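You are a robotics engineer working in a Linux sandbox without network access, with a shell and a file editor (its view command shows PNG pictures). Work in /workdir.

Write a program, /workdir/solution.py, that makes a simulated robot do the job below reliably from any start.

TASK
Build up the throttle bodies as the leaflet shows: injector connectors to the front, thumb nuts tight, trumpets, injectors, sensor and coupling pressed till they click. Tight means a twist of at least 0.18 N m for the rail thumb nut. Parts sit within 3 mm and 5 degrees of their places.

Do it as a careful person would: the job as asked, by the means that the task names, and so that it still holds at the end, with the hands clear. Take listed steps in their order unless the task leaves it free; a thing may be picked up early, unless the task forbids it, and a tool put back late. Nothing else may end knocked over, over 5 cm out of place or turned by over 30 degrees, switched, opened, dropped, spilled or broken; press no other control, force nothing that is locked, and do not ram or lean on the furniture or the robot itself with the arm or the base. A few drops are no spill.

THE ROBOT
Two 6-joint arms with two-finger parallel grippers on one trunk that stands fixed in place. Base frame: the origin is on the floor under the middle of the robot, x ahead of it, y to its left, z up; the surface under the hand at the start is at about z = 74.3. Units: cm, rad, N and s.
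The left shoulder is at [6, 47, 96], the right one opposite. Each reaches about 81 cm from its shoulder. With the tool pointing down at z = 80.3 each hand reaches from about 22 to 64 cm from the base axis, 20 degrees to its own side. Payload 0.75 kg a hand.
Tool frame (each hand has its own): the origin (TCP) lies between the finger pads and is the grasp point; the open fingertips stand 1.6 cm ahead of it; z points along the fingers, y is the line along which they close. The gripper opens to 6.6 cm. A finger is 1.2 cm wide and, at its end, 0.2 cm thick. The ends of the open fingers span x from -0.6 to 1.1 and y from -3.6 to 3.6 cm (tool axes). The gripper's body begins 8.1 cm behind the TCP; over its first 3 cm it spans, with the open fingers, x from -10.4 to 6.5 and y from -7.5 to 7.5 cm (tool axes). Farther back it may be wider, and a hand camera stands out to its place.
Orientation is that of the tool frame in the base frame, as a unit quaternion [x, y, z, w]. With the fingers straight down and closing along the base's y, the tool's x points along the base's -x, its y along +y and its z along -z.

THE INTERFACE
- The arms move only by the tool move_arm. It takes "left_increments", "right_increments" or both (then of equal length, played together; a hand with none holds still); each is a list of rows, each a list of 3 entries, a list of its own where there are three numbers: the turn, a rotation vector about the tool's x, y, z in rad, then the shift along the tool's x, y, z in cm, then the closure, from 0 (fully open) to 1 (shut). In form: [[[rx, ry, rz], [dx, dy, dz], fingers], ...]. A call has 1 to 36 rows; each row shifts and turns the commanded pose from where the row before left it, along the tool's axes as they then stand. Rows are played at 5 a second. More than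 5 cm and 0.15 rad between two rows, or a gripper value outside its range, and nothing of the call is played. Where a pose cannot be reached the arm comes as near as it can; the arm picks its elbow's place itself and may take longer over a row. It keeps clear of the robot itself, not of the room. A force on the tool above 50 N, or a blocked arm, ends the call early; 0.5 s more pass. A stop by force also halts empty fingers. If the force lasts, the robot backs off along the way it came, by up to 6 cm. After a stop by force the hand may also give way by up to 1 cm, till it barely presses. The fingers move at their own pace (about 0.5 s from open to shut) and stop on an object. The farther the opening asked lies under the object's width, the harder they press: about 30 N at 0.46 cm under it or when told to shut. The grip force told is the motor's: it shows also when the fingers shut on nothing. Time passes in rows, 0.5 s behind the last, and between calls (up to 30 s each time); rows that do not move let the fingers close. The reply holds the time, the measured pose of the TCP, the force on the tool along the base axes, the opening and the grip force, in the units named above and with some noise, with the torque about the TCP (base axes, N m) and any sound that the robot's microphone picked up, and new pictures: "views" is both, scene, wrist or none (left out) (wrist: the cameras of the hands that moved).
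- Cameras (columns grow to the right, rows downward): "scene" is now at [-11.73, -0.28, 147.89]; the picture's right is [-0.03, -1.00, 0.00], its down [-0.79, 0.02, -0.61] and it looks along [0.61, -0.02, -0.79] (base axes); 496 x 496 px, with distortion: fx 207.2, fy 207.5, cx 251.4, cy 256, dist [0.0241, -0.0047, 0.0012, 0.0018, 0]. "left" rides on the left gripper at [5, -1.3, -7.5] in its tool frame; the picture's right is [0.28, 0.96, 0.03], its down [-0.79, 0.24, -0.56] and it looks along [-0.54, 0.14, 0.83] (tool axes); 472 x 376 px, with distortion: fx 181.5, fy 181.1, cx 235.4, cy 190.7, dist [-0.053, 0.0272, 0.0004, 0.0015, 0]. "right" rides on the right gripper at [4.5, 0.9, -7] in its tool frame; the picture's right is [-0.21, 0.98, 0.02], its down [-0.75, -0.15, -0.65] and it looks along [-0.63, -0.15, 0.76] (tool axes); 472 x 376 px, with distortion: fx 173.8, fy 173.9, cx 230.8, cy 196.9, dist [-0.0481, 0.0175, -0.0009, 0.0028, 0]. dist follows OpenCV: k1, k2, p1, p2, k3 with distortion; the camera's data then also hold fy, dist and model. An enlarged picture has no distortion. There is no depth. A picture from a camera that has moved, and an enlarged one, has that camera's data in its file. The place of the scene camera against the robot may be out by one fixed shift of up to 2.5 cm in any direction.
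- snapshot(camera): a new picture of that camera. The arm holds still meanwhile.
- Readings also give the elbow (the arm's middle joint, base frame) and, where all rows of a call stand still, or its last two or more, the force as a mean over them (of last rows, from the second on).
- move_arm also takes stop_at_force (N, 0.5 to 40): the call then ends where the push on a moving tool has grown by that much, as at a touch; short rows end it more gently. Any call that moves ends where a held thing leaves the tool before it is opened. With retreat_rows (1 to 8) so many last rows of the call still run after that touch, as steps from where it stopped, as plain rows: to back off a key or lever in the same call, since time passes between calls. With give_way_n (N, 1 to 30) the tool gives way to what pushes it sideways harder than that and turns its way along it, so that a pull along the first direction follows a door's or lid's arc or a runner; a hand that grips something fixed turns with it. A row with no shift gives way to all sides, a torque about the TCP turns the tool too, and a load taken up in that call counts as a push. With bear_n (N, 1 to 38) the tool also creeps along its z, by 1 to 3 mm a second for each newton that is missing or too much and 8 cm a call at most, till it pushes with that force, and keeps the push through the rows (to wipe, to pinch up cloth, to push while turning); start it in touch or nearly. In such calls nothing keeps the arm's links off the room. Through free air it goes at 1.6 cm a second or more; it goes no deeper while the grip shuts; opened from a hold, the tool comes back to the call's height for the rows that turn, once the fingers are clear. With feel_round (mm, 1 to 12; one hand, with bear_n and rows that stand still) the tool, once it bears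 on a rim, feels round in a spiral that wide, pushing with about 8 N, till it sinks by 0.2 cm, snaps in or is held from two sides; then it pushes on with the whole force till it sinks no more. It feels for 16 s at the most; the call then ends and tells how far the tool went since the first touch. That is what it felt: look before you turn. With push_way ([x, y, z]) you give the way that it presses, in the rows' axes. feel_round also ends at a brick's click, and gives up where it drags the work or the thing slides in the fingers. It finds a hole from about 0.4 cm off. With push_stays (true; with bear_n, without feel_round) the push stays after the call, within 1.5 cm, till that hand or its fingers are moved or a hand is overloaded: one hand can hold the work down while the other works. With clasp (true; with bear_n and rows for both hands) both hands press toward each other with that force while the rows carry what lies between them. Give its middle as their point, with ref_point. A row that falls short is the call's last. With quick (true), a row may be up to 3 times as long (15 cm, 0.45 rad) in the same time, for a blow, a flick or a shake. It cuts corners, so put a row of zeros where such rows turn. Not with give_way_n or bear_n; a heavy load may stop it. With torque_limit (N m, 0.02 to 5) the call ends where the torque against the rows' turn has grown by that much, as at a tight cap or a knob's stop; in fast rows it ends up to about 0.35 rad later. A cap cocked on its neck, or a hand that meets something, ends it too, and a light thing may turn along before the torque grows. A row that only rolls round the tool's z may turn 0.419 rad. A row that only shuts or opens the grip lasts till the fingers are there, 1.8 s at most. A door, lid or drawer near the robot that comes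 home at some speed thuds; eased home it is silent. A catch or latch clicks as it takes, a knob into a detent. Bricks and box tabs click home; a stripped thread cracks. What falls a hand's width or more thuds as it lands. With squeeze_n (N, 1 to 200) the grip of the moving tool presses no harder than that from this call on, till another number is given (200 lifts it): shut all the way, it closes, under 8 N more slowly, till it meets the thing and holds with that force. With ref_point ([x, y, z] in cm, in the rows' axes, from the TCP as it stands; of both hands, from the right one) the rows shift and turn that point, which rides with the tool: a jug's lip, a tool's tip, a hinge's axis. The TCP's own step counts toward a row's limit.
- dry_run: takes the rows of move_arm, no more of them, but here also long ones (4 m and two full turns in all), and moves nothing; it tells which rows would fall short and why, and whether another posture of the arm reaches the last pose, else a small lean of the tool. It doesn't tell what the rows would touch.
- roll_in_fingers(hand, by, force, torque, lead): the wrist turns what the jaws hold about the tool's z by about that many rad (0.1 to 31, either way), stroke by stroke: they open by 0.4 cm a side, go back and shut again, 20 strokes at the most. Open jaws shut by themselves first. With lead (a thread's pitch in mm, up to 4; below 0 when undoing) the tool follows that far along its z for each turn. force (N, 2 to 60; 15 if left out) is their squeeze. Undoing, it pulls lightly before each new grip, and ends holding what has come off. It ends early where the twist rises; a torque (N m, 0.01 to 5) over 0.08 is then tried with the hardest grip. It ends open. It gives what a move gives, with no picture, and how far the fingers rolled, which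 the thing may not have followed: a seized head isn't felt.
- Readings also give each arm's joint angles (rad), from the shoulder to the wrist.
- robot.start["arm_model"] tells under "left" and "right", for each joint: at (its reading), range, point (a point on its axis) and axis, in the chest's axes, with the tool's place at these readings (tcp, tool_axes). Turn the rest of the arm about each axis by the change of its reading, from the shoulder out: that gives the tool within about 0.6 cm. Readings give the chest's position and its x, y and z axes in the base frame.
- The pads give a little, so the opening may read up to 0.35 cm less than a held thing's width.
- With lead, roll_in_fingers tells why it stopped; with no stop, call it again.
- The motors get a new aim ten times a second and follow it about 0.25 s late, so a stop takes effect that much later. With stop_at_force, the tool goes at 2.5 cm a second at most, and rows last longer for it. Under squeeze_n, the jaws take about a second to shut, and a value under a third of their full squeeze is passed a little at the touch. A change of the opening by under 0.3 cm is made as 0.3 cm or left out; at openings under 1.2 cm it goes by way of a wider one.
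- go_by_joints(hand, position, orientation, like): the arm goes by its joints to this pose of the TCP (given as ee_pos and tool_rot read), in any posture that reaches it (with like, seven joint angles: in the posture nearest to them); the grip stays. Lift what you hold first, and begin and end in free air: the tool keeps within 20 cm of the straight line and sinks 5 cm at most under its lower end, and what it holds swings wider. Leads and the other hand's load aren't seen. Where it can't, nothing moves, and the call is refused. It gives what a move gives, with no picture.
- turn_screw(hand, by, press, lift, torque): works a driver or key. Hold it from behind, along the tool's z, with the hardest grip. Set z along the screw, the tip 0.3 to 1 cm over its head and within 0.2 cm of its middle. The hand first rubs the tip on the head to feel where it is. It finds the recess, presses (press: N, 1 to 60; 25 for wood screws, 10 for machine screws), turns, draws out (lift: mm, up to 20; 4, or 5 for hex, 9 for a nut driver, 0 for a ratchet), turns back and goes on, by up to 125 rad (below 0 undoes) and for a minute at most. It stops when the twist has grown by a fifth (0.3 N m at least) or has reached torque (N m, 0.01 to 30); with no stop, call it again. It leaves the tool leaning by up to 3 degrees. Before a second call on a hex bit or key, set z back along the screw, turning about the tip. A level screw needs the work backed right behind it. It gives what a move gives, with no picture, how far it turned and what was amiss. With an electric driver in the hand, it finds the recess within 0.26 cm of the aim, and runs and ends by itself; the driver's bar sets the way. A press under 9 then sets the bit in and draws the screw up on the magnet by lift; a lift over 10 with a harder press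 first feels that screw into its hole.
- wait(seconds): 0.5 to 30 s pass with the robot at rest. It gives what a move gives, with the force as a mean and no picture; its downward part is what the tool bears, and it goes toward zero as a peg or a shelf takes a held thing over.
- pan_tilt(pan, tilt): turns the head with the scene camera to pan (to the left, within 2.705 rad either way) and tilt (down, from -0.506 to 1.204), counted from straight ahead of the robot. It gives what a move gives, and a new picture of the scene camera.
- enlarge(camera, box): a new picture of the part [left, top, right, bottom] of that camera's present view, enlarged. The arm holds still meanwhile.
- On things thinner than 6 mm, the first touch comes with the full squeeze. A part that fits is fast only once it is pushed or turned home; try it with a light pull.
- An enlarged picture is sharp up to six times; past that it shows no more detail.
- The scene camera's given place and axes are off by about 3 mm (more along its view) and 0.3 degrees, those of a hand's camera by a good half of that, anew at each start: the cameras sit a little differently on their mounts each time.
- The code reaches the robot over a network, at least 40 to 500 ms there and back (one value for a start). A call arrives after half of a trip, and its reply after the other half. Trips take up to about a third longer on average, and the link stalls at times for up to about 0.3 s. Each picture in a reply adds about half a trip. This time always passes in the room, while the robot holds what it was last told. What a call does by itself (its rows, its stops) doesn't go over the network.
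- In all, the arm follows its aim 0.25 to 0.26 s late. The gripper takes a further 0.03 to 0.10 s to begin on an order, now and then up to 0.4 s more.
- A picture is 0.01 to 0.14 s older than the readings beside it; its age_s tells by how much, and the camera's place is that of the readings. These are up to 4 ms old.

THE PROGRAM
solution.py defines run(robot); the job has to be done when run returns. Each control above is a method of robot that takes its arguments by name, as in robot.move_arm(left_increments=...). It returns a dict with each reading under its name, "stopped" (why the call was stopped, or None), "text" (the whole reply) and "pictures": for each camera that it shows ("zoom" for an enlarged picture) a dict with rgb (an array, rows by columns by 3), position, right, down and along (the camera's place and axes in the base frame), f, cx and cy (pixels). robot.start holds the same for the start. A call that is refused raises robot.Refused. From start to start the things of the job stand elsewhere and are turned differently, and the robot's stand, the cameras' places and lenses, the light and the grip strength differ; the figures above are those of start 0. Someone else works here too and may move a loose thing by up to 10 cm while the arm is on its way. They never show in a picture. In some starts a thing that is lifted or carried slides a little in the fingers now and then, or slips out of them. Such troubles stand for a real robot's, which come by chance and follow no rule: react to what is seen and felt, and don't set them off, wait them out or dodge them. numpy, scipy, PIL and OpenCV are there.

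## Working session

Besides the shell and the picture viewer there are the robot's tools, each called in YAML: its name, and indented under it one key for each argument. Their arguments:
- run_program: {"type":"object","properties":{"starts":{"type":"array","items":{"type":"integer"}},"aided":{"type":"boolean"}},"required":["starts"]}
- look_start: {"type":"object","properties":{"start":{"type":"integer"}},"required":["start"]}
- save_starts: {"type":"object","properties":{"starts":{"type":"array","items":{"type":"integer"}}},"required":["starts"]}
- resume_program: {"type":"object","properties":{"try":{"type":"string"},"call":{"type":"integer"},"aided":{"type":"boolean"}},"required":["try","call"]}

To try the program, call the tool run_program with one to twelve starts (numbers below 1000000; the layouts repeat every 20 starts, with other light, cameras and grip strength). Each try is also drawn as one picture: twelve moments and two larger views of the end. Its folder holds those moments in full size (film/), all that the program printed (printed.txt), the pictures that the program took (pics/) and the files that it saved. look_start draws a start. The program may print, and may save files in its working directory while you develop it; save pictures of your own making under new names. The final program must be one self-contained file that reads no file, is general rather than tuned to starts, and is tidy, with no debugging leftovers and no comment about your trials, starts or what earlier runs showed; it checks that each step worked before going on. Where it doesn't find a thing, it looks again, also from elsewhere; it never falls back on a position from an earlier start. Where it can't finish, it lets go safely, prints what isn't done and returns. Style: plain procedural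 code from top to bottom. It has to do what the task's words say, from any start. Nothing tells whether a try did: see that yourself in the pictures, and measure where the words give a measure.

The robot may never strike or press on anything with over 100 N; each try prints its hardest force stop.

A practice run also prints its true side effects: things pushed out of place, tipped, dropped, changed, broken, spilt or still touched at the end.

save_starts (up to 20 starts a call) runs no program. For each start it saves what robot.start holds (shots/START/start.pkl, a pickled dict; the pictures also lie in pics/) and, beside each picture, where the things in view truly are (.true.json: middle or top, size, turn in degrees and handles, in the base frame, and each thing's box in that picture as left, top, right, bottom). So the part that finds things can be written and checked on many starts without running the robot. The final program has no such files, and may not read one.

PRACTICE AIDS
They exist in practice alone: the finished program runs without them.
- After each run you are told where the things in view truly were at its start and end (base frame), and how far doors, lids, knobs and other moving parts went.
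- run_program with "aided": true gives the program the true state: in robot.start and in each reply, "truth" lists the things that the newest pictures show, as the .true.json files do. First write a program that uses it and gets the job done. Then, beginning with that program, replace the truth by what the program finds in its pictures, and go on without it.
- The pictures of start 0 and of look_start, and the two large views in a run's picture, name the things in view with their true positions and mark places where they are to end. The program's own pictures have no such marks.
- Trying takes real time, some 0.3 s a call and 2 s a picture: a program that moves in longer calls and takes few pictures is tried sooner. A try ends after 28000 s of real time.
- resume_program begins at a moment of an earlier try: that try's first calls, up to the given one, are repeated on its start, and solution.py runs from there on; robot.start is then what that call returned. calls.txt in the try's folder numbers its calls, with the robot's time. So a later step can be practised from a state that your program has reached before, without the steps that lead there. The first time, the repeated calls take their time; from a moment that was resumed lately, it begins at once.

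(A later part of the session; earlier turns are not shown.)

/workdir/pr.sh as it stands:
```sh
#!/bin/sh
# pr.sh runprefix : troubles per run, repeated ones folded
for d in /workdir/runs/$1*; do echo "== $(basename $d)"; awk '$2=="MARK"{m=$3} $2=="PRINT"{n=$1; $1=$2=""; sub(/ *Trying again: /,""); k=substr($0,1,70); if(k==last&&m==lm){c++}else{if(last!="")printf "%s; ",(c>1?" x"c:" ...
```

run_program:
  starts: [262,267,268,270,272,273,276,277,280,285,286,291]

```text
start 262: the program ran to its end; ended at 2138 s after 1183 calls; force stops 2, the hardest at 56 N; side effects: none; picture: runs/054_start262/film.png
truly, at the start (base frame, cm): trumpet seal ring middle [50.6, -39.7, 75.2]; trumpet seal ring middle [37.6, -14.5, 75.2]; trumpet seal ring middle [31.5, -35.1, 75.2]; fuel rail middle [54.5, 43.5, 76.4], turned -10.0 degrees; short intake trumpet middle [60.5, -14.4, 76.8], turned -10.0 degrees; green injector middle [58.9, 30.5, 78.1], turned -95.0 degrees; long intake trumpet middle [44.5, -47.0, 77.9], turned 97.0 degrees; green injector middle [58.4, 25.8, 78.1], turned -95.0 degrees; short intake trumpet middle [49.5, -25.2, 76.8], turned 92.0 degrees; green injector middle [58.0, 21.2, 78.1], turned -95.0 degrees; air pressure sensor middle [59.8, 35.1, 77.5], turned -95.0 degrees; fuel coupling middle [32.7, 16.3, 75.8], turned -39.0 degrees; rail thumb nut middle [32.6, 20.9, 75.6], turned 93.0 degrees; rail thumb nut middle [35.2, 38.0, 75.6], turned -89.0 degrees; throttle body bank middle [48.7, -0.3, 79.9], turned -89.0 degrees
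truly, at the end (base frame, cm): trumpet seal ring middle [33.3, -11.5, 81.2]; trumpet seal ring middle [33.0, 3.4, 81.2]; trumpet seal ring middle [33.3, -3.8, 81.2]; fuel rail middle [27.7, -4.0, 83.0], turned -90.0 degrees; short intake trumpet middle [33.2, -11.3, 83.6], turned 19.0 degrees; green injector middle [27.1, 3.4, 79.8], turned -87.0 degrees; long intake trumpet middle [33.2, -3.9, 84.7], turned 163.0 degrees; green injector middle [27.2, -4.0, 79.8], turned -91.0 degrees; short intake trumpet middle [33.1, 3.5, 83.6], turned 120.0 degrees; green injector middle [27.2, -11.3, 79.8], turned -89.0 degrees; air pressure sensor middle [33.9, 8.9, 79.3], turned -65.0 degrees; fuel coupling middle [27.7, -4.0, 85.1], turned 20.0 degrees; rail thumb nut middle [27.8, -15.2, 84.2], turned 34.0 degrees; rail thumb nut middle [27.6, 7.3, 84.2], turned 128.0 degrees
done 1183 real 2444 cpu 103

start 267: the program ran to its end; ended at 1976 s after 1228 calls; force stops 0; side effects: none; picture: runs/054_start267/film.png
truly, at the start (base frame, cm): trumpet seal ring middle [35.6, -10.6, 74.4]; trumpet seal ring middle [63.6, -43.7, 74.4]; trumpet seal ring middle [27.8, -26.7, 74.4]; fuel rail middle [33.6, 14.2, 75.6], turned 86.0 degrees; short intake trumpet middle [41.0, -62.5, 76.0], turned -38.0 degrees; green injector middle [57.3, 18.4, 77.2], turned -91.0 degrees; long intake trumpet middle [50.8, -45.6, 77.0], turned 66.0 degrees; green injector middle [57.3, 13.8, 77.2], turned -91.0 degrees; short intake trumpet middle [58.9, -33.7, 76.0], turned 135.0 degrees; green injector middle [57.2, 9.2, 77.2], turned -91.0 degrees; air pressure sensor middle [57.9, 22.9, 76.7], turned -91.0 degrees; fuel coupling middle [50.9, 8.4, 75.7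], turned 117.0 degrees; rail thumb nut middle [41.5, 11.6, 74.8], turned -161.0 degrees; rail thumb nut middle [47.5, 18.5, 74.8], turned 113.0 degrees; throttle body bank middle [50.0, -12.7, 79.0], turned -139.0 degrees
truly, at the end (base frame, cm): trumpet seal ring middle [33.4, 2.1, 80.3]; trumpet seal ring middle [33.1, -5.0, 80.3]; trumpet seal ring middle [32.5, -12.2, 80.3]; fuel rail middle [27.7, -4.8, 82.1], turned -92.0 degrees; short intake trumpet middle [33.3, 2.1, 82.6], turned 46.0 degrees; green injector middle [26.9, -12.0, 78.9], turned -91.0 degrees; long intake trumpet middle [33.0, -5.1, 83.7], turned 126.0 degrees; green injector middle [27.2, -4.8, 78.9], turned -91.0 degrees; short intake trumpet middle [32.7, -12.3, 82.6], turned -166.0 degrees; green injector middle [27.5, 2.4, 78.9], turned -95.0 degrees; air pressure sensor middle [34.3, 7.4, 78.4], turned -137.0 degrees; fuel coupling middle [27.7, -4.8, 84.1], turned 134.0 degrees; rail thumb nut middle [28.1, 6.1, 83.1], turned -55.0 degrees; rail thumb nut middle [27.3, -15.8, 83.1], turned 109.0 degrees
done 1228 real 2294 cpu 107

start 268: the program ran to its end; ended at 1969 s after 1064 calls; force stops 0; side effects: none; picture: runs/054_start268/film.png
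truly, at the start (base frame, cm): trumpet seal ring middle [38.9, -9.5, 74.8]; trumpet seal ring middle [33.7, -30.6, 74.8]; trumpet seal ring middle [61.7, -29.8, 74.8]; fuel rail middle [40.9, 38.7, 75.9], turned -22.0 degrees; short intake trumpet middle [50.1, -29.8, 76.3], turned -89.0 degrees; green injector middle [57.4, 26.9, 77.5], turned -89.0 degrees; long intake trumpet middle [41.1, -55.7, 77.3], turned 96.0 degrees; green injector middle [57.4, 22.4, 77.5], turned -89.0 degrees; short intake trumpet middle [50.8, -38.3, 76.3], turned -79.0 degrees; green injector middle [57.5, 17.9, 77.5], turned -89.0 degrees; air pressure sensor middle [57.8, 31.4, 76.9], turned -89.0 degrees; fuel coupling middle [44.0, 12.9, 76.0], turned 108.0 degrees; rail thumb nut middle [31.0, 11.4, 75.1], turned -174.0 degrees; rail thumb nut middle [42.3, 22.1, 75.1], turned 135.0 degrees; throttle body bank middle [50.8, -6.2, 79.3], turned -93.0 degrees
truly, at the end (base frame, cm): trumpet seal ring middle [33.0, 2.7, 80.5]; trumpet seal ring middle [33.4, -4.3, 80.5]; trumpet seal ring middle [33.2, -11.3, 80.5]; fuel rail middle [28.0, -4.5, 82.3], turned -89.0 degrees; short intake trumpet middle [33.3, -11.4, 82.8], turned -26.0 degrees; green injector middle [27.5, -4.4, 79.2], turned -90.0 degrees; long intake trumpet middle [33.2, -4.3, 83.9], turned 155.0 degrees; green injector middle [27.4, 2.6, 79.2], turned -89.0 degrees; short intake trumpet middle [33.1, 2.7, 82.8], turned -19.0 degrees; green injector middle [27.6, -11.5, 79.2], turned -88.0 degrees; air pressure sensor middle [33.7, 8.0, 78.6], turned -28.0 degrees; fuel coupling middle [28.0, -4.5, 84.3], turned 81.0 degrees; rail thumb nut middle [27.8, 6.4, 83.3], turned -88.0 degrees; rail thumb nut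 middle [28.2, -15.2, 83.3], turned 58.0 degrees
done 1064 real 2190 cpu 102

start 270: the program ran to its end; ended at 2131 s after 1009 calls; force stops 0; side effects: none; picture: runs/054_start270/film.png
truly, at the start (base frame, cm): trumpet seal ring middle [37.3, -5.9, 74.3]; trumpet seal ring middle [32.3, -37.3, 74.3]; trumpet seal ring middle [66.9, -13.6, 74.3]; fuel rail middle [54.2, 27.6, 75.5], turned -113.0 degrees; short intake trumpet middle [49.1, -44.4, 75.9], turned -97.0 degrees; green injector middle [60.0, 28.8, 77.1], turned -95.0 degrees; long intake trumpet middle [61.5, -36.6, 76.9], turned 85.0 degrees; green injector middle [59.6, 24.3, 77.1], turned -95.0 degrees; short intake trumpet middle [49.9, -28.2, 75.9], turned 40.0 degrees; green injector middle [59.2, 19.7, 77.1], turned -95.0 degrees; air pressure sensor middle [60.9, 33.3, 76.6], turned -95.0 degrees; fuel coupling middle [36.7, 14.5, 75.6], turned 47.0 degrees; rail thumb nut middle [46.8, 25.3, 74.7], turned 107.0 degrees; rail thumb nut middle [46.7, 35.9, 74.7], turned 106.0 degrees; throttle body bank middle [52.1, -2.5, 78.9], turned -82.0 degrees
truly, at the end (base frame, cm): trumpet seal ring middle [33.2, 3.6, 80.2]; trumpet seal ring middle [33.2, -3.6, 80.2]; trumpet seal ring middle [33.2, -10.8, 80.2]; fuel rail middle [27.7, -3.8, 82.0], turned 91.0 degrees; short intake trumpet middle [33.0, 3.6, 82.6], turned -43.0 degrees; green injector middle [27.3, -3.8, 78.9], turned -88.0 degrees; long intake trumpet middle [33.1, -3.7, 83.6], turned 144.0 degrees; green injector middle [27.4, -11.0, 78.9], turned -88.0 degrees; short intake trumpet middle [33.2, -10.9, 82.6], turned 95.0 degrees; green injector middle [27.2, 3.5, 78.9], turned -88.0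 degrees; air pressure sensor middle [33.7, 8.9, 78.3], turned -127.0 degrees; fuel coupling middle [27.7, -3.8, 84.1], turned 32.0 degrees; rail thumb nut middle [27.6, 7.3, 83.1], turned 28.0 degrees; rail thumb nut middle [28.0, -14.8, 83.1], turned -21.0 degrees
done 1009 real 2265 cpu 89

start 272: the program ran to its end; ended at 1736 s after 966 calls; force stops 0; side effects: none; picture: runs/054_start272/film.png
truly, at the start (base frame, cm): trumpet seal ring middle [75.7, -42.4, 75.3]; trumpet seal ring middle [38.6, 0.0, 75.3]; trumpet seal ring middle [41.9, -43.0, 75.3]; fuel rail middle [55.2, 41.7, 76.5], turned 177.0 degrees; short intake trumpet middle [56.8, -52.4, 76.9], turned 76.0 degrees; green injector middle [59.0, 24.7, 78.1], turned -86.0 degrees; long intake trumpet middle [56.8, -44.5, 77.9], turned 117.0 degrees; green injector middle [59.3, 20.1, 78.1], turned -86.0 degrees; short intake trumpet middle [66.8, -27.1, 76.9], turned 83.0 degrees; green injector middle [59.6, 15.6, 78.1], turned -86.0 degrees; air pressure sensor middle [59.1, 29.3, 77.6], turned -86.0 degrees; fuel coupling middle [51.5, 14.4, 76.6], turned 92.0 degrees; rail thumb nut middle [54.3, 19.4, 75.7], turned 75.0 degrees; rail thumb nut middle [48.8, 28.7, 75.7], turned 134.0 degrees; throttle body bank middle [54.5, -6.7, 79.9], turned -119.0 degrees
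truly, at the end (base frame, cm): trumpet seal ring middle [32.5, -12.5, 81.2]; trumpet seal ring middle [33.0, 1.8, 81.2]; trumpet seal ring middle [32.8, -5.4, 81.2]; fuel rail middle [27.3, -5.3, 83.0], turned 88.0 degrees; short intake trumpet middle [50.6, -46.2, 76.9], turned 29.0 degrees; green injector middle [26.6, -12.4, 79.8], turned -91.0 degrees; long intake trumpet middle [32.7, -5.3, 84.6], turned 175.0 degrees; green injector middle [26.8, -5.2, 79.8], turned -90.0 degrees; short intake trumpet middle [32.9, 1.9, 83.6], turned 143.0 degrees; green injector middle [27.1, 2.0, 79.8], turned -91.0 degrees; air pressure sensor middle [33.8, 7.2, 79.3], turned -147.0 degrees; fuel coupling middle [27.3, -5.2, 85.0], turned 61.0 degrees; rail thumb nut middle [27.0, -16.2, 84.1], turned 27.0 degrees; rail thumb nut middle [27.7, 5.8, 84.1], turned -131.0 degrees
FAILED 13 short trumpet
done 966 real 1965 cpu 142

start 273: the program ran to its end; ended at 2282 s after 1299 calls; force stops 0; side effects: none; picture: runs/054_start273/film.png
truly, at the start (base frame, cm): trumpet seal ring middle [28.7, -21.1, 73.8]; trumpet seal ring middle [34.3, -13.5, 73.8]; trumpet seal ring middle [40.2, -62.4, 73.8]; fuel rail middle [65.2, -9.4, 74.9], turned 45.0 degrees; short intake trumpet middle [61.0, -55.6, 75.3], turned 97.0 degrees; green injector middle [59.1, 17.8, 76.5], turned -97.0 degrees; long intake trumpet middle [53.9, -38.8, 76.3], turned 78.0 degrees; green injector middle [58.5, 13.4, 76.5], turned -97.0 degrees; short intake trumpet middle [55.2, -50.0, 75.3], turned 87.0 degrees; green injector middle [58.0, 9.0, 76.5], turned -97.0 degrees; air pressure sensor middle [60.1, 22.1, 76.0], turned -97.0 degrees; fuel coupling middle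 [32.5, 1.2, 75.0], turned 72.0 degrees; rail thumb nut middle [41.7, 14.3, 74.2], turned 160.0 degrees; rail thumb nut middle [50.8, 26.4, 74.2], turned 88.0 degrees; throttle body bank middle [48.8, -12.4, 78.3], turned -100.0 degrees
truly, at the end (base frame, cm): trumpet seal ring middle [33.4, 2.0, 79.5]; trumpet seal ring middle [33.1, -4.8, 79.5]; trumpet seal ring middle [32.8, -12.1, 79.5]; fuel rail middle [28.0, -4.6, 81.2], turned 88.0 degrees; short intake trumpet middle [33.4, 2.2, 81.8], turned -151.0 degrees; green injector middle [27.2, -11.7, 78.2], turned -91.0 degrees; long intake trumpet middle [33.2, -4.9, 82.8], turned 134.0 degrees; green injector middle [27.5, -4.7, 78.2], turned -90.0 degrees; short intake trumpet middle [32.9, -11.9, 81.8], turned 178.0 degrees; green injector middle [27.7, 2.4, 78.2], turned -92.0 degrees; air pressure sensor middle [34.4, 7.3, 77.6], turned 140.0 degrees; fuel coupling middle [28.0, -4.6, 83.2], turned 72.0 degrees; rail thumb nut middle [28.4, 6.0, 82.3], turned -66.0 degrees; rail thumb nut middle [27.6, -15.4, 82.3], turned -129.0 degrees
done 1299 real 2593 cpu 102

start 276: the program ran to its end; ended at 2085 s after 1180 calls; force stops 0; side effects: none; picture: runs/054_start276/film.png
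truly, at the start (base frame, cm): trumpet seal ring middle [37.6, -25.0, 74.7]; trumpet seal ring middle [70.0, -24.6, 74.7]; trumpet seal ring middle [45.0, -19.9, 74.7]; fuel rail middle [41.1, 10.5, 75.9], turned -62.0 degrees; short intake trumpet middle [67.4, -14.7, 76.3], turned -75.0 degrees; green injector middle [64.4, 38.0, 77.6], turned -91.0 degrees; long intake trumpet middle [58.4, -32.4, 77.4], turned 117.0 degrees; green injector middle [64.3, 33.4, 77.6], turned -91.0 degrees; short intake trumpet middle [57.3, -22.1, 76.3], turned 120.0 degrees; green injector middle [64.3, 28.8, 77.6], turned -91.0 degrees; air pressure sensor middle [65.0, 42.6, 77.0], turned -91.0 degrees; fuel coupling middle [59.8, 28.9, 76.0], turned 120.0 degrees; rail thumb nut middle [56.6, 24.3, 75.1], turned 95.0 degrees; rail thumb nut middle [48.3, 33.0, 75.1], turned -132.0 degrees; throttle body bank middle [57.7, 5.4, 79.4], turned -60.0 degrees
truly, at the end (base frame, cm): trumpet seal ring middle [33.4, -3.9, 80.7]; trumpet seal ring middle [33.6, -11.2, 80.7]; trumpet seal ring middle [33.0, 3.2, 80.7]; fuel rail middle [27.9, -4.1, 82.5], turned -89.0 degrees; short intake trumpet middle [33.5, -11.3, 83.1], turned 18.0 degrees; green injector middle [27.2, 3.1, 79.3], turned -87.0 degrees; long intake trumpet middle [33.3, -4.0, 84.1], turned 169.0 degrees; green injector middle [27.4, -4.1, 79.3], turned -90.0 degrees; short intake trumpet middle [33.1, 3.3, 83.1], turned 151.0 degrees; green injector middle [27.6, -11.4, 79.3], turned -89.0 degrees; air pressure sensor middle [33.8, 8.7, 78.7], turned -120.0 degrees; fuel coupling middle [27.9, -4.1, 84.5], turned 62.0 degrees; rail thumb nut middle [28.3, -15.3, 83.6], turned 171.0 degrees; rail thumb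 nut middle [27.7, 7.0, 83.6], turned -29.0 degrees
done 1180 real 2254 cpu 103

start 277: the program ran to its end; ended at 2024 s after 1125 calls; force stops 0; side effects: none; picture: runs/054_start277/film.png
truly, at the start (base frame, cm): trumpet seal ring middle [40.7, -26.9, 74.4]; trumpet seal ring middle [66.3, -11.2, 74.4]; trumpet seal ring middle [67.1, -21.3, 74.4]; fuel rail middle [52.1, 30.8, 75.7], turned 100.0 degrees; short intake trumpet middle [69.4, -46.8, 76.1], turned -37.0 degrees; green injector middle [58.0, 29.5, 77.3], turned -85.0 degrees; long intake trumpet middle [58.6, -22.7, 77.1], turned -49.0 degrees; green injector middle [58.4, 24.8, 77.3], turned -85.0 degrees; short intake trumpet middle [59.4, -34.6, 76.1], turned 111.0 degrees; green injector middle [58.8, 20.2, 77.3], turned -85.0 degrees; air pressure sensor middle [58.2, 34.2, 76.7], turned -85.0 degrees; fuel coupling middle [38.9, 10.0, 75.8], turned 79.0 degrees; rail thumb nut middle [35.6, 22.7, 74.8], turned 74.0 degrees; rail thumb nut middle [47.7, 21.0, 74.8], turned 82.0 degrees; throttle body bank middle [54.2, -4.5, 79.2], turned -116.0 degrees
truly, at the end (base frame, cm): trumpet seal ring middle [34.0, 2.3, 80.5]; trumpet seal ring middle [33.3, -12.3, 80.5]; trumpet seal ring middle [33.4, -5.1, 80.5]; fuel rail middle [27.9, -4.7, 82.3], turned 88.0 degrees; short intake trumpet middle [33.1, -12.4, 82.9], turned 20.0 degrees; green injector middle [27.8, 2.6, 79.1], turned -92.0 degrees; long intake trumpet middle [33.4, -5.0, 83.9], turned 6.0 degrees; green injector middle [27.5, -4.8, 79.1], turned -91.0 degrees; short intake trumpet middle [33.7, 2.4, 82.9], turned 177.0 degrees; green injector middle [27.2, -12.1, 79.1], turned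 -92.0 degrees; air pressure sensor middle [34.7, 7.8, 78.5], turned -118.0 degrees; fuel coupling middle [27.9, -4.7, 84.3], turned 44.0 degrees; rail thumb nut middle [27.6, -16.0, 83.4], turned -176.0 degrees; rail thumb nut middle [28.5, 6.5, 83.4], turned 121.0 degrees
done 1125 real 2240 cpu 90

start 280: the program ran to its end; ended at 1986 s after 1125 calls; force stops 0; side effects: none; picture: runs/054_start280/film.png
truly, at the start (base frame, cm): trumpet seal ring middle [40.7, 5.3, 74.6]; trumpet seal ring middle [24.9, -37.9, 74.6]; trumpet seal ring middle [32.3, -4.1, 74.6]; fuel rail middle [56.9, 43.4, 75.9], turned 64.0 degrees; short intake trumpet middle [62.2, -26.8, 76.3], turned -129.0 degrees; green injector middle [63.2, 29.1, 77.5], turned -96.0 degrees; long intake trumpet middle [63.3, -36.7, 77.3], turned 50.0 degrees; green injector middle [62.7, 24.4, 77.5], turned -96.0 degrees; short intake trumpet middle [51.6, -32.9, 76.3], turned 64.0 degrees; green injector middle [62.2, 19.7, 77.5], turned -96.0 degrees; air pressure sensor middle [64.2, 33.8, 76.9], turned -96.0 degrees; fuel coupling middle [42.2, 16.5, 76.0], turned 89.0 degrees; rail thumb nut middle [54.9, 24.4, 75.0], turned 119.0 degrees; rail thumb nut middle [45.1, 25.2, 75.0], turned 102.0 degrees; throttle body bank middle [53.4, -1.1, 79.4], turned -125.0 degrees
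truly, at the end (base frame, cm): trumpet seal ring middle [32.8, 24.1, 74.6]; trumpet seal ring middle [43.1, -36.7, 74.6]; trumpet seal ring middle [39.6, -29.1, 74.6]; fuel rail middle [28.5, -5.4, 82.6], turned -92.0 degrees; short intake trumpet middle [62.2, -26.8, 76.3], turned -129.0 degrees; green injector middle [27.7, -12.8, 79.3], turned -93.0 degrees; long intake trumpet middle [63.3, -36.7, 77.3], turned 50.0 degrees; green injector middle [28.0, -5.3, 79.3], turned -90.0 degrees; short intake trumpet middle [51.6, -32.9, 76.3], turned 64.0 degrees; green injector middle [28.3, 2.3, 79.3], turned -91.0 degrees; air pressure sensor middle [35.4, 7.5, 78.7], turned 178.0 degrees; fuel coupling middle [42.2, 16.5, 76.0], turned 89.0 degrees; rail thumb nut middle [27.4, -14.1, 84.3], turned 12.0 degrees; rail thumb nut middle [29.0, 6.2, 83.7], turned -72.0 degrees
FAILED 6 nut
done 1125 real 1960 cpu 168

start 285: the program ran to its end; ended at 1885 s after 964 calls; force stops 0; side effects: none; picture: runs/054_start285/film.png
truly, at the start (base frame, cm): trumpet seal ring middle [61.6, -19.0, 75.1]; trumpet seal ring middle [64.2, -34.8, 75.1]; trumpet seal ring middle [26.6, -36.1, 75.1]; fuel rail middle [29.7, 32.7, 76.3], turned -99.0 degrees; short intake trumpet middle [51.1, -48.5, 76.6], turned 68.0 degrees; green injector middle [56.0, 28.0, 77.9], turned -90.0 degrees; long intake trumpet middle [53.7, -29.4, 77.7], turned 101.0 degrees; green injector middle [56.0, 23.4, 77.9], turned -90.0 degrees; short intake trumpet middle [56.7, -38.5, 76.6], turned 77.0 degrees; green injector middle [56.0, 18.9, 77.9], turned -90.0 degrees; air pressure sensor middle [56.5, 32.6, 77.3], turned -90.0 degrees; fuel coupling middle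 [34.1, 12.2, 76.4], turned 98.0 degrees; rail thumb nut middle [48.7, 27.9, 75.4], turned 77.0 degrees; rail thumb nut middle [38.3, 24.7, 75.4], turned 91.0 degrees; throttle body bank middle [48.7, -5.1, 79.7], turned -126.0 degrees
truly, at the end (base frame, cm): trumpet seal ring middle [32.6, -12.2, 81.0]; trumpet seal ring middle [32.8, -4.9, 81.0]; fuel rail middle [27.6, -4.8, 82.7], turned -92.0 degrees; short intake trumpet middle [33.2, 2.4, 83.3], turned 127.0 degrees; long intake trumpet middle [33.0, -4.8, 84.4], turned 129.0 degrees; short intake trumpet middle [32.8, -12.1, 83.3], turned 137.0 degrees; air pressure sensor middle [34.1, 7.7, 79.0], turned -121.0 degrees; fuel coupling middle [27.6, -4.8, 84.8], turned 72.0 degrees; rail thumb nut middle [27.3, -15.8, 83.8], turned 23.0 degrees; rail thumb nut middle [28.0, 6.4, 83.8], turned 12.0 degrees
done 964 real 2063 cpu 89

start 286: the program ran to its end; ended at 2314 s after 1305 calls; force stops 1, the hardest at 56 N; side effects: none; picture: runs/054_start286/film.png
truly, at the start (base frame, cm): trumpet seal ring middle [31.0, -11.4, 75.3]; trumpet seal ring middle [54.8, -44.9, 75.3]; trumpet seal ring middle [57.2, -34.7, 75.3]; fuel rail middle [52.5, 9.9, 76.5], turned -83.0 degrees; short intake trumpet middle [52.7, -65.7, 76.8], turned 135.0 degrees; green injector middle [58.9, 10.6, 78.0], turned -96.0 degrees; long intake trumpet middle [45.2, -44.8, 77.8], turned 78.0 degrees; green injector middle [58.4, 6.2, 78.0], turned -96.0 degrees; short intake trumpet middle [52.7, -56.3, 76.8], turned 89.0 degrees; green injector middle [57.9, 1.8, 78.0], turned -96.0 degrees; air pressure sensor middle [59.9, 14.9, 77.5], turned -96.0 degrees; fuel coupling middle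 [32.2, -4.7, 75.8], turned -91.0 degrees; rail thumb nut middle [47.1, 9.4, 75.7], turned 78.0 degrees; rail thumb nut middle [43.7, 18.8, 75.7], turned 79.0 degrees; throttle body bank middle [48.2, -20.5, 79.8], turned -96.0 degrees
truly, at the end (base frame, cm): trumpet seal ring middle [34.0, -4.9, 81.0]; trumpet seal ring middle [33.8, -18.6, 81.0]; trumpet seal ring middle [33.9, -11.7, 81.0]; fuel rail middle [28.7, -11.8, 82.7], turned -90.0 degrees; short intake trumpet middle [33.9, -18.8, 83.3], turned -134.0 degrees; long intake trumpet middle [33.9, -11.7, 84.3], turned 139.0 degrees; short intake trumpet middle [33.9, -4.7, 83.3], turned -179.0 degrees; air pressure sensor middle [34.7, 0.5, 79.2], turned -130.0 degrees; fuel coupling middle [28.6, -11.8, 84.7], turned -69.0 degrees; rail thumb nut middle [28.7, -22.4, 83.8], turned 88.0 degrees; rail thumb nut middle [28.8, -1.0, 83.8], turned 16.0 degrees
done 1305 real 2927 cpu 132

start 291: the program ran to its end; ended at 2059 s after 1079 calls; force stops 0; side effects: none; picture: runs/054_start291/film.png
truly, at the start (base frame, cm): trumpet seal ring middle [40.4, -21.1, 73.6]; trumpet seal ring middle [64.4, -48.4, 73.6]; trumpet seal ring middle [70.4, -25.7, 73.6]; fuel rail middle [38.5, 16.6, 74.8], turned -73.0 degrees; short intake trumpet middle [45.1, -54.7, 75.2], turned 51.0 degrees; green injector middle [58.9, 26.0, 76.4], turned -90.0 degrees; long intake trumpet middle [61.1, -29.0, 76.2], turned -48.0 degrees; green injector middle [58.8, 21.6, 76.4], turned -90.0 degrees; short intake trumpet middle [54.8, -43.0, 75.2], turned 100.0 degrees; green injector middle [58.8, 17.2, 76.4], turned -90.0 degrees; air pressure sensor middle [59.4, 30.5, 75.8], turned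 -90.0 degrees; fuel coupling middle [44.2, 15.3, 74.9], turned 95.0 degrees; rail thumb nut middle [53.9, 23.4, 74.0], turned 108.0 degrees; rail thumb nut middle [50.5, 29.2, 74.0], turned 52.0 degrees; throttle body bank middle [52.1, -6.3, 78.1], turned -91.0 degrees
truly, at the end (base frame, cm): trumpet seal ring middle [33.1, 3.0, 79.4]; trumpet seal ring middle [32.8, -4.0, 79.4]; trumpet seal ring middle [32.8, -11.3, 79.4]; fuel rail middle [27.7, -4.1, 81.1], turned -91.0 degrees; short intake trumpet middle [33.0, 2.9, 81.7], turned 141.0 degrees; long intake trumpet middle [32.9, -4.1, 82.7], turned -17.0 degrees; green injector middle [27.1, -11.1, 78.0], turned -89.0 degrees; short intake trumpet middle [32.8, -11.2, 81.7], turned 153.0 degrees; air pressure sensor middle [33.9, 8.0, 77.5], turned 59.0 degrees; fuel coupling middle [27.7, -4.1, 83.0], turned 155.0 degrees; rail thumb nut middle [27.6, -14.8, 82.1], turned -177.0 degrees; rail thumb nut middle [27.9, 6.7, 82.1], turned 111.0 degrees
done 1079 real 2280 cpu 119
```

```bash
cd /workdir && ./pr.sh 054 700 | cut -c1-900 | head -60
```

```text
== 054_start262
[-1]187 a move was stopped: stopped in row 21 (left hand): the force on the to x2
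== 054_start267
[10]1089 a move was stopped: stopped in row 6 (right hand): the held thing left
== 054_start268
[4]574 the nut does not lie as it did
== 054_start270
[5]572 the nut does not lie as it did
== 054_start272
[-2]107 there is no free place for the ring; [10]826 a move was stopped: stopped in row 6 (right hand): the held thing left; [12]899 no hand gets hold of the short trumpet x14
== 054_start273
== 054_start276
[9]931 a move was stopped: stopped in row 6 (right hand): the held thing left; [9]951 the fingers missed the short trumpet
== 054_start277
[-2]80 the coupling does not lie as it did; [3]383 a move was stopped: stopped in row 7 (left hand): the held thing left 
== 054_start280
[5]661 the nut is not on its seat; [5]711 no hand gets hold of the nut x3; [5]880 the nut does not lie as it did x3; [5]991 no hand gets hold of the nut x2; [5]1066 the nut does not lie as it did; [5]1118 no hand gets hold of the nut x2
== 054_start285
[4]461 the nut does not lie as it did
== 054_start286
[-1]230 a move was stopped: stopped in row 21 (left hand): the force on the to; [6]897 the coupling is not in the fingers as it should be; [13]1298 a move was stopped: stopped in row 7 (right hand): the arm was blocked
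== 054_start291
[2]343 the injector has swung in the fingers
```

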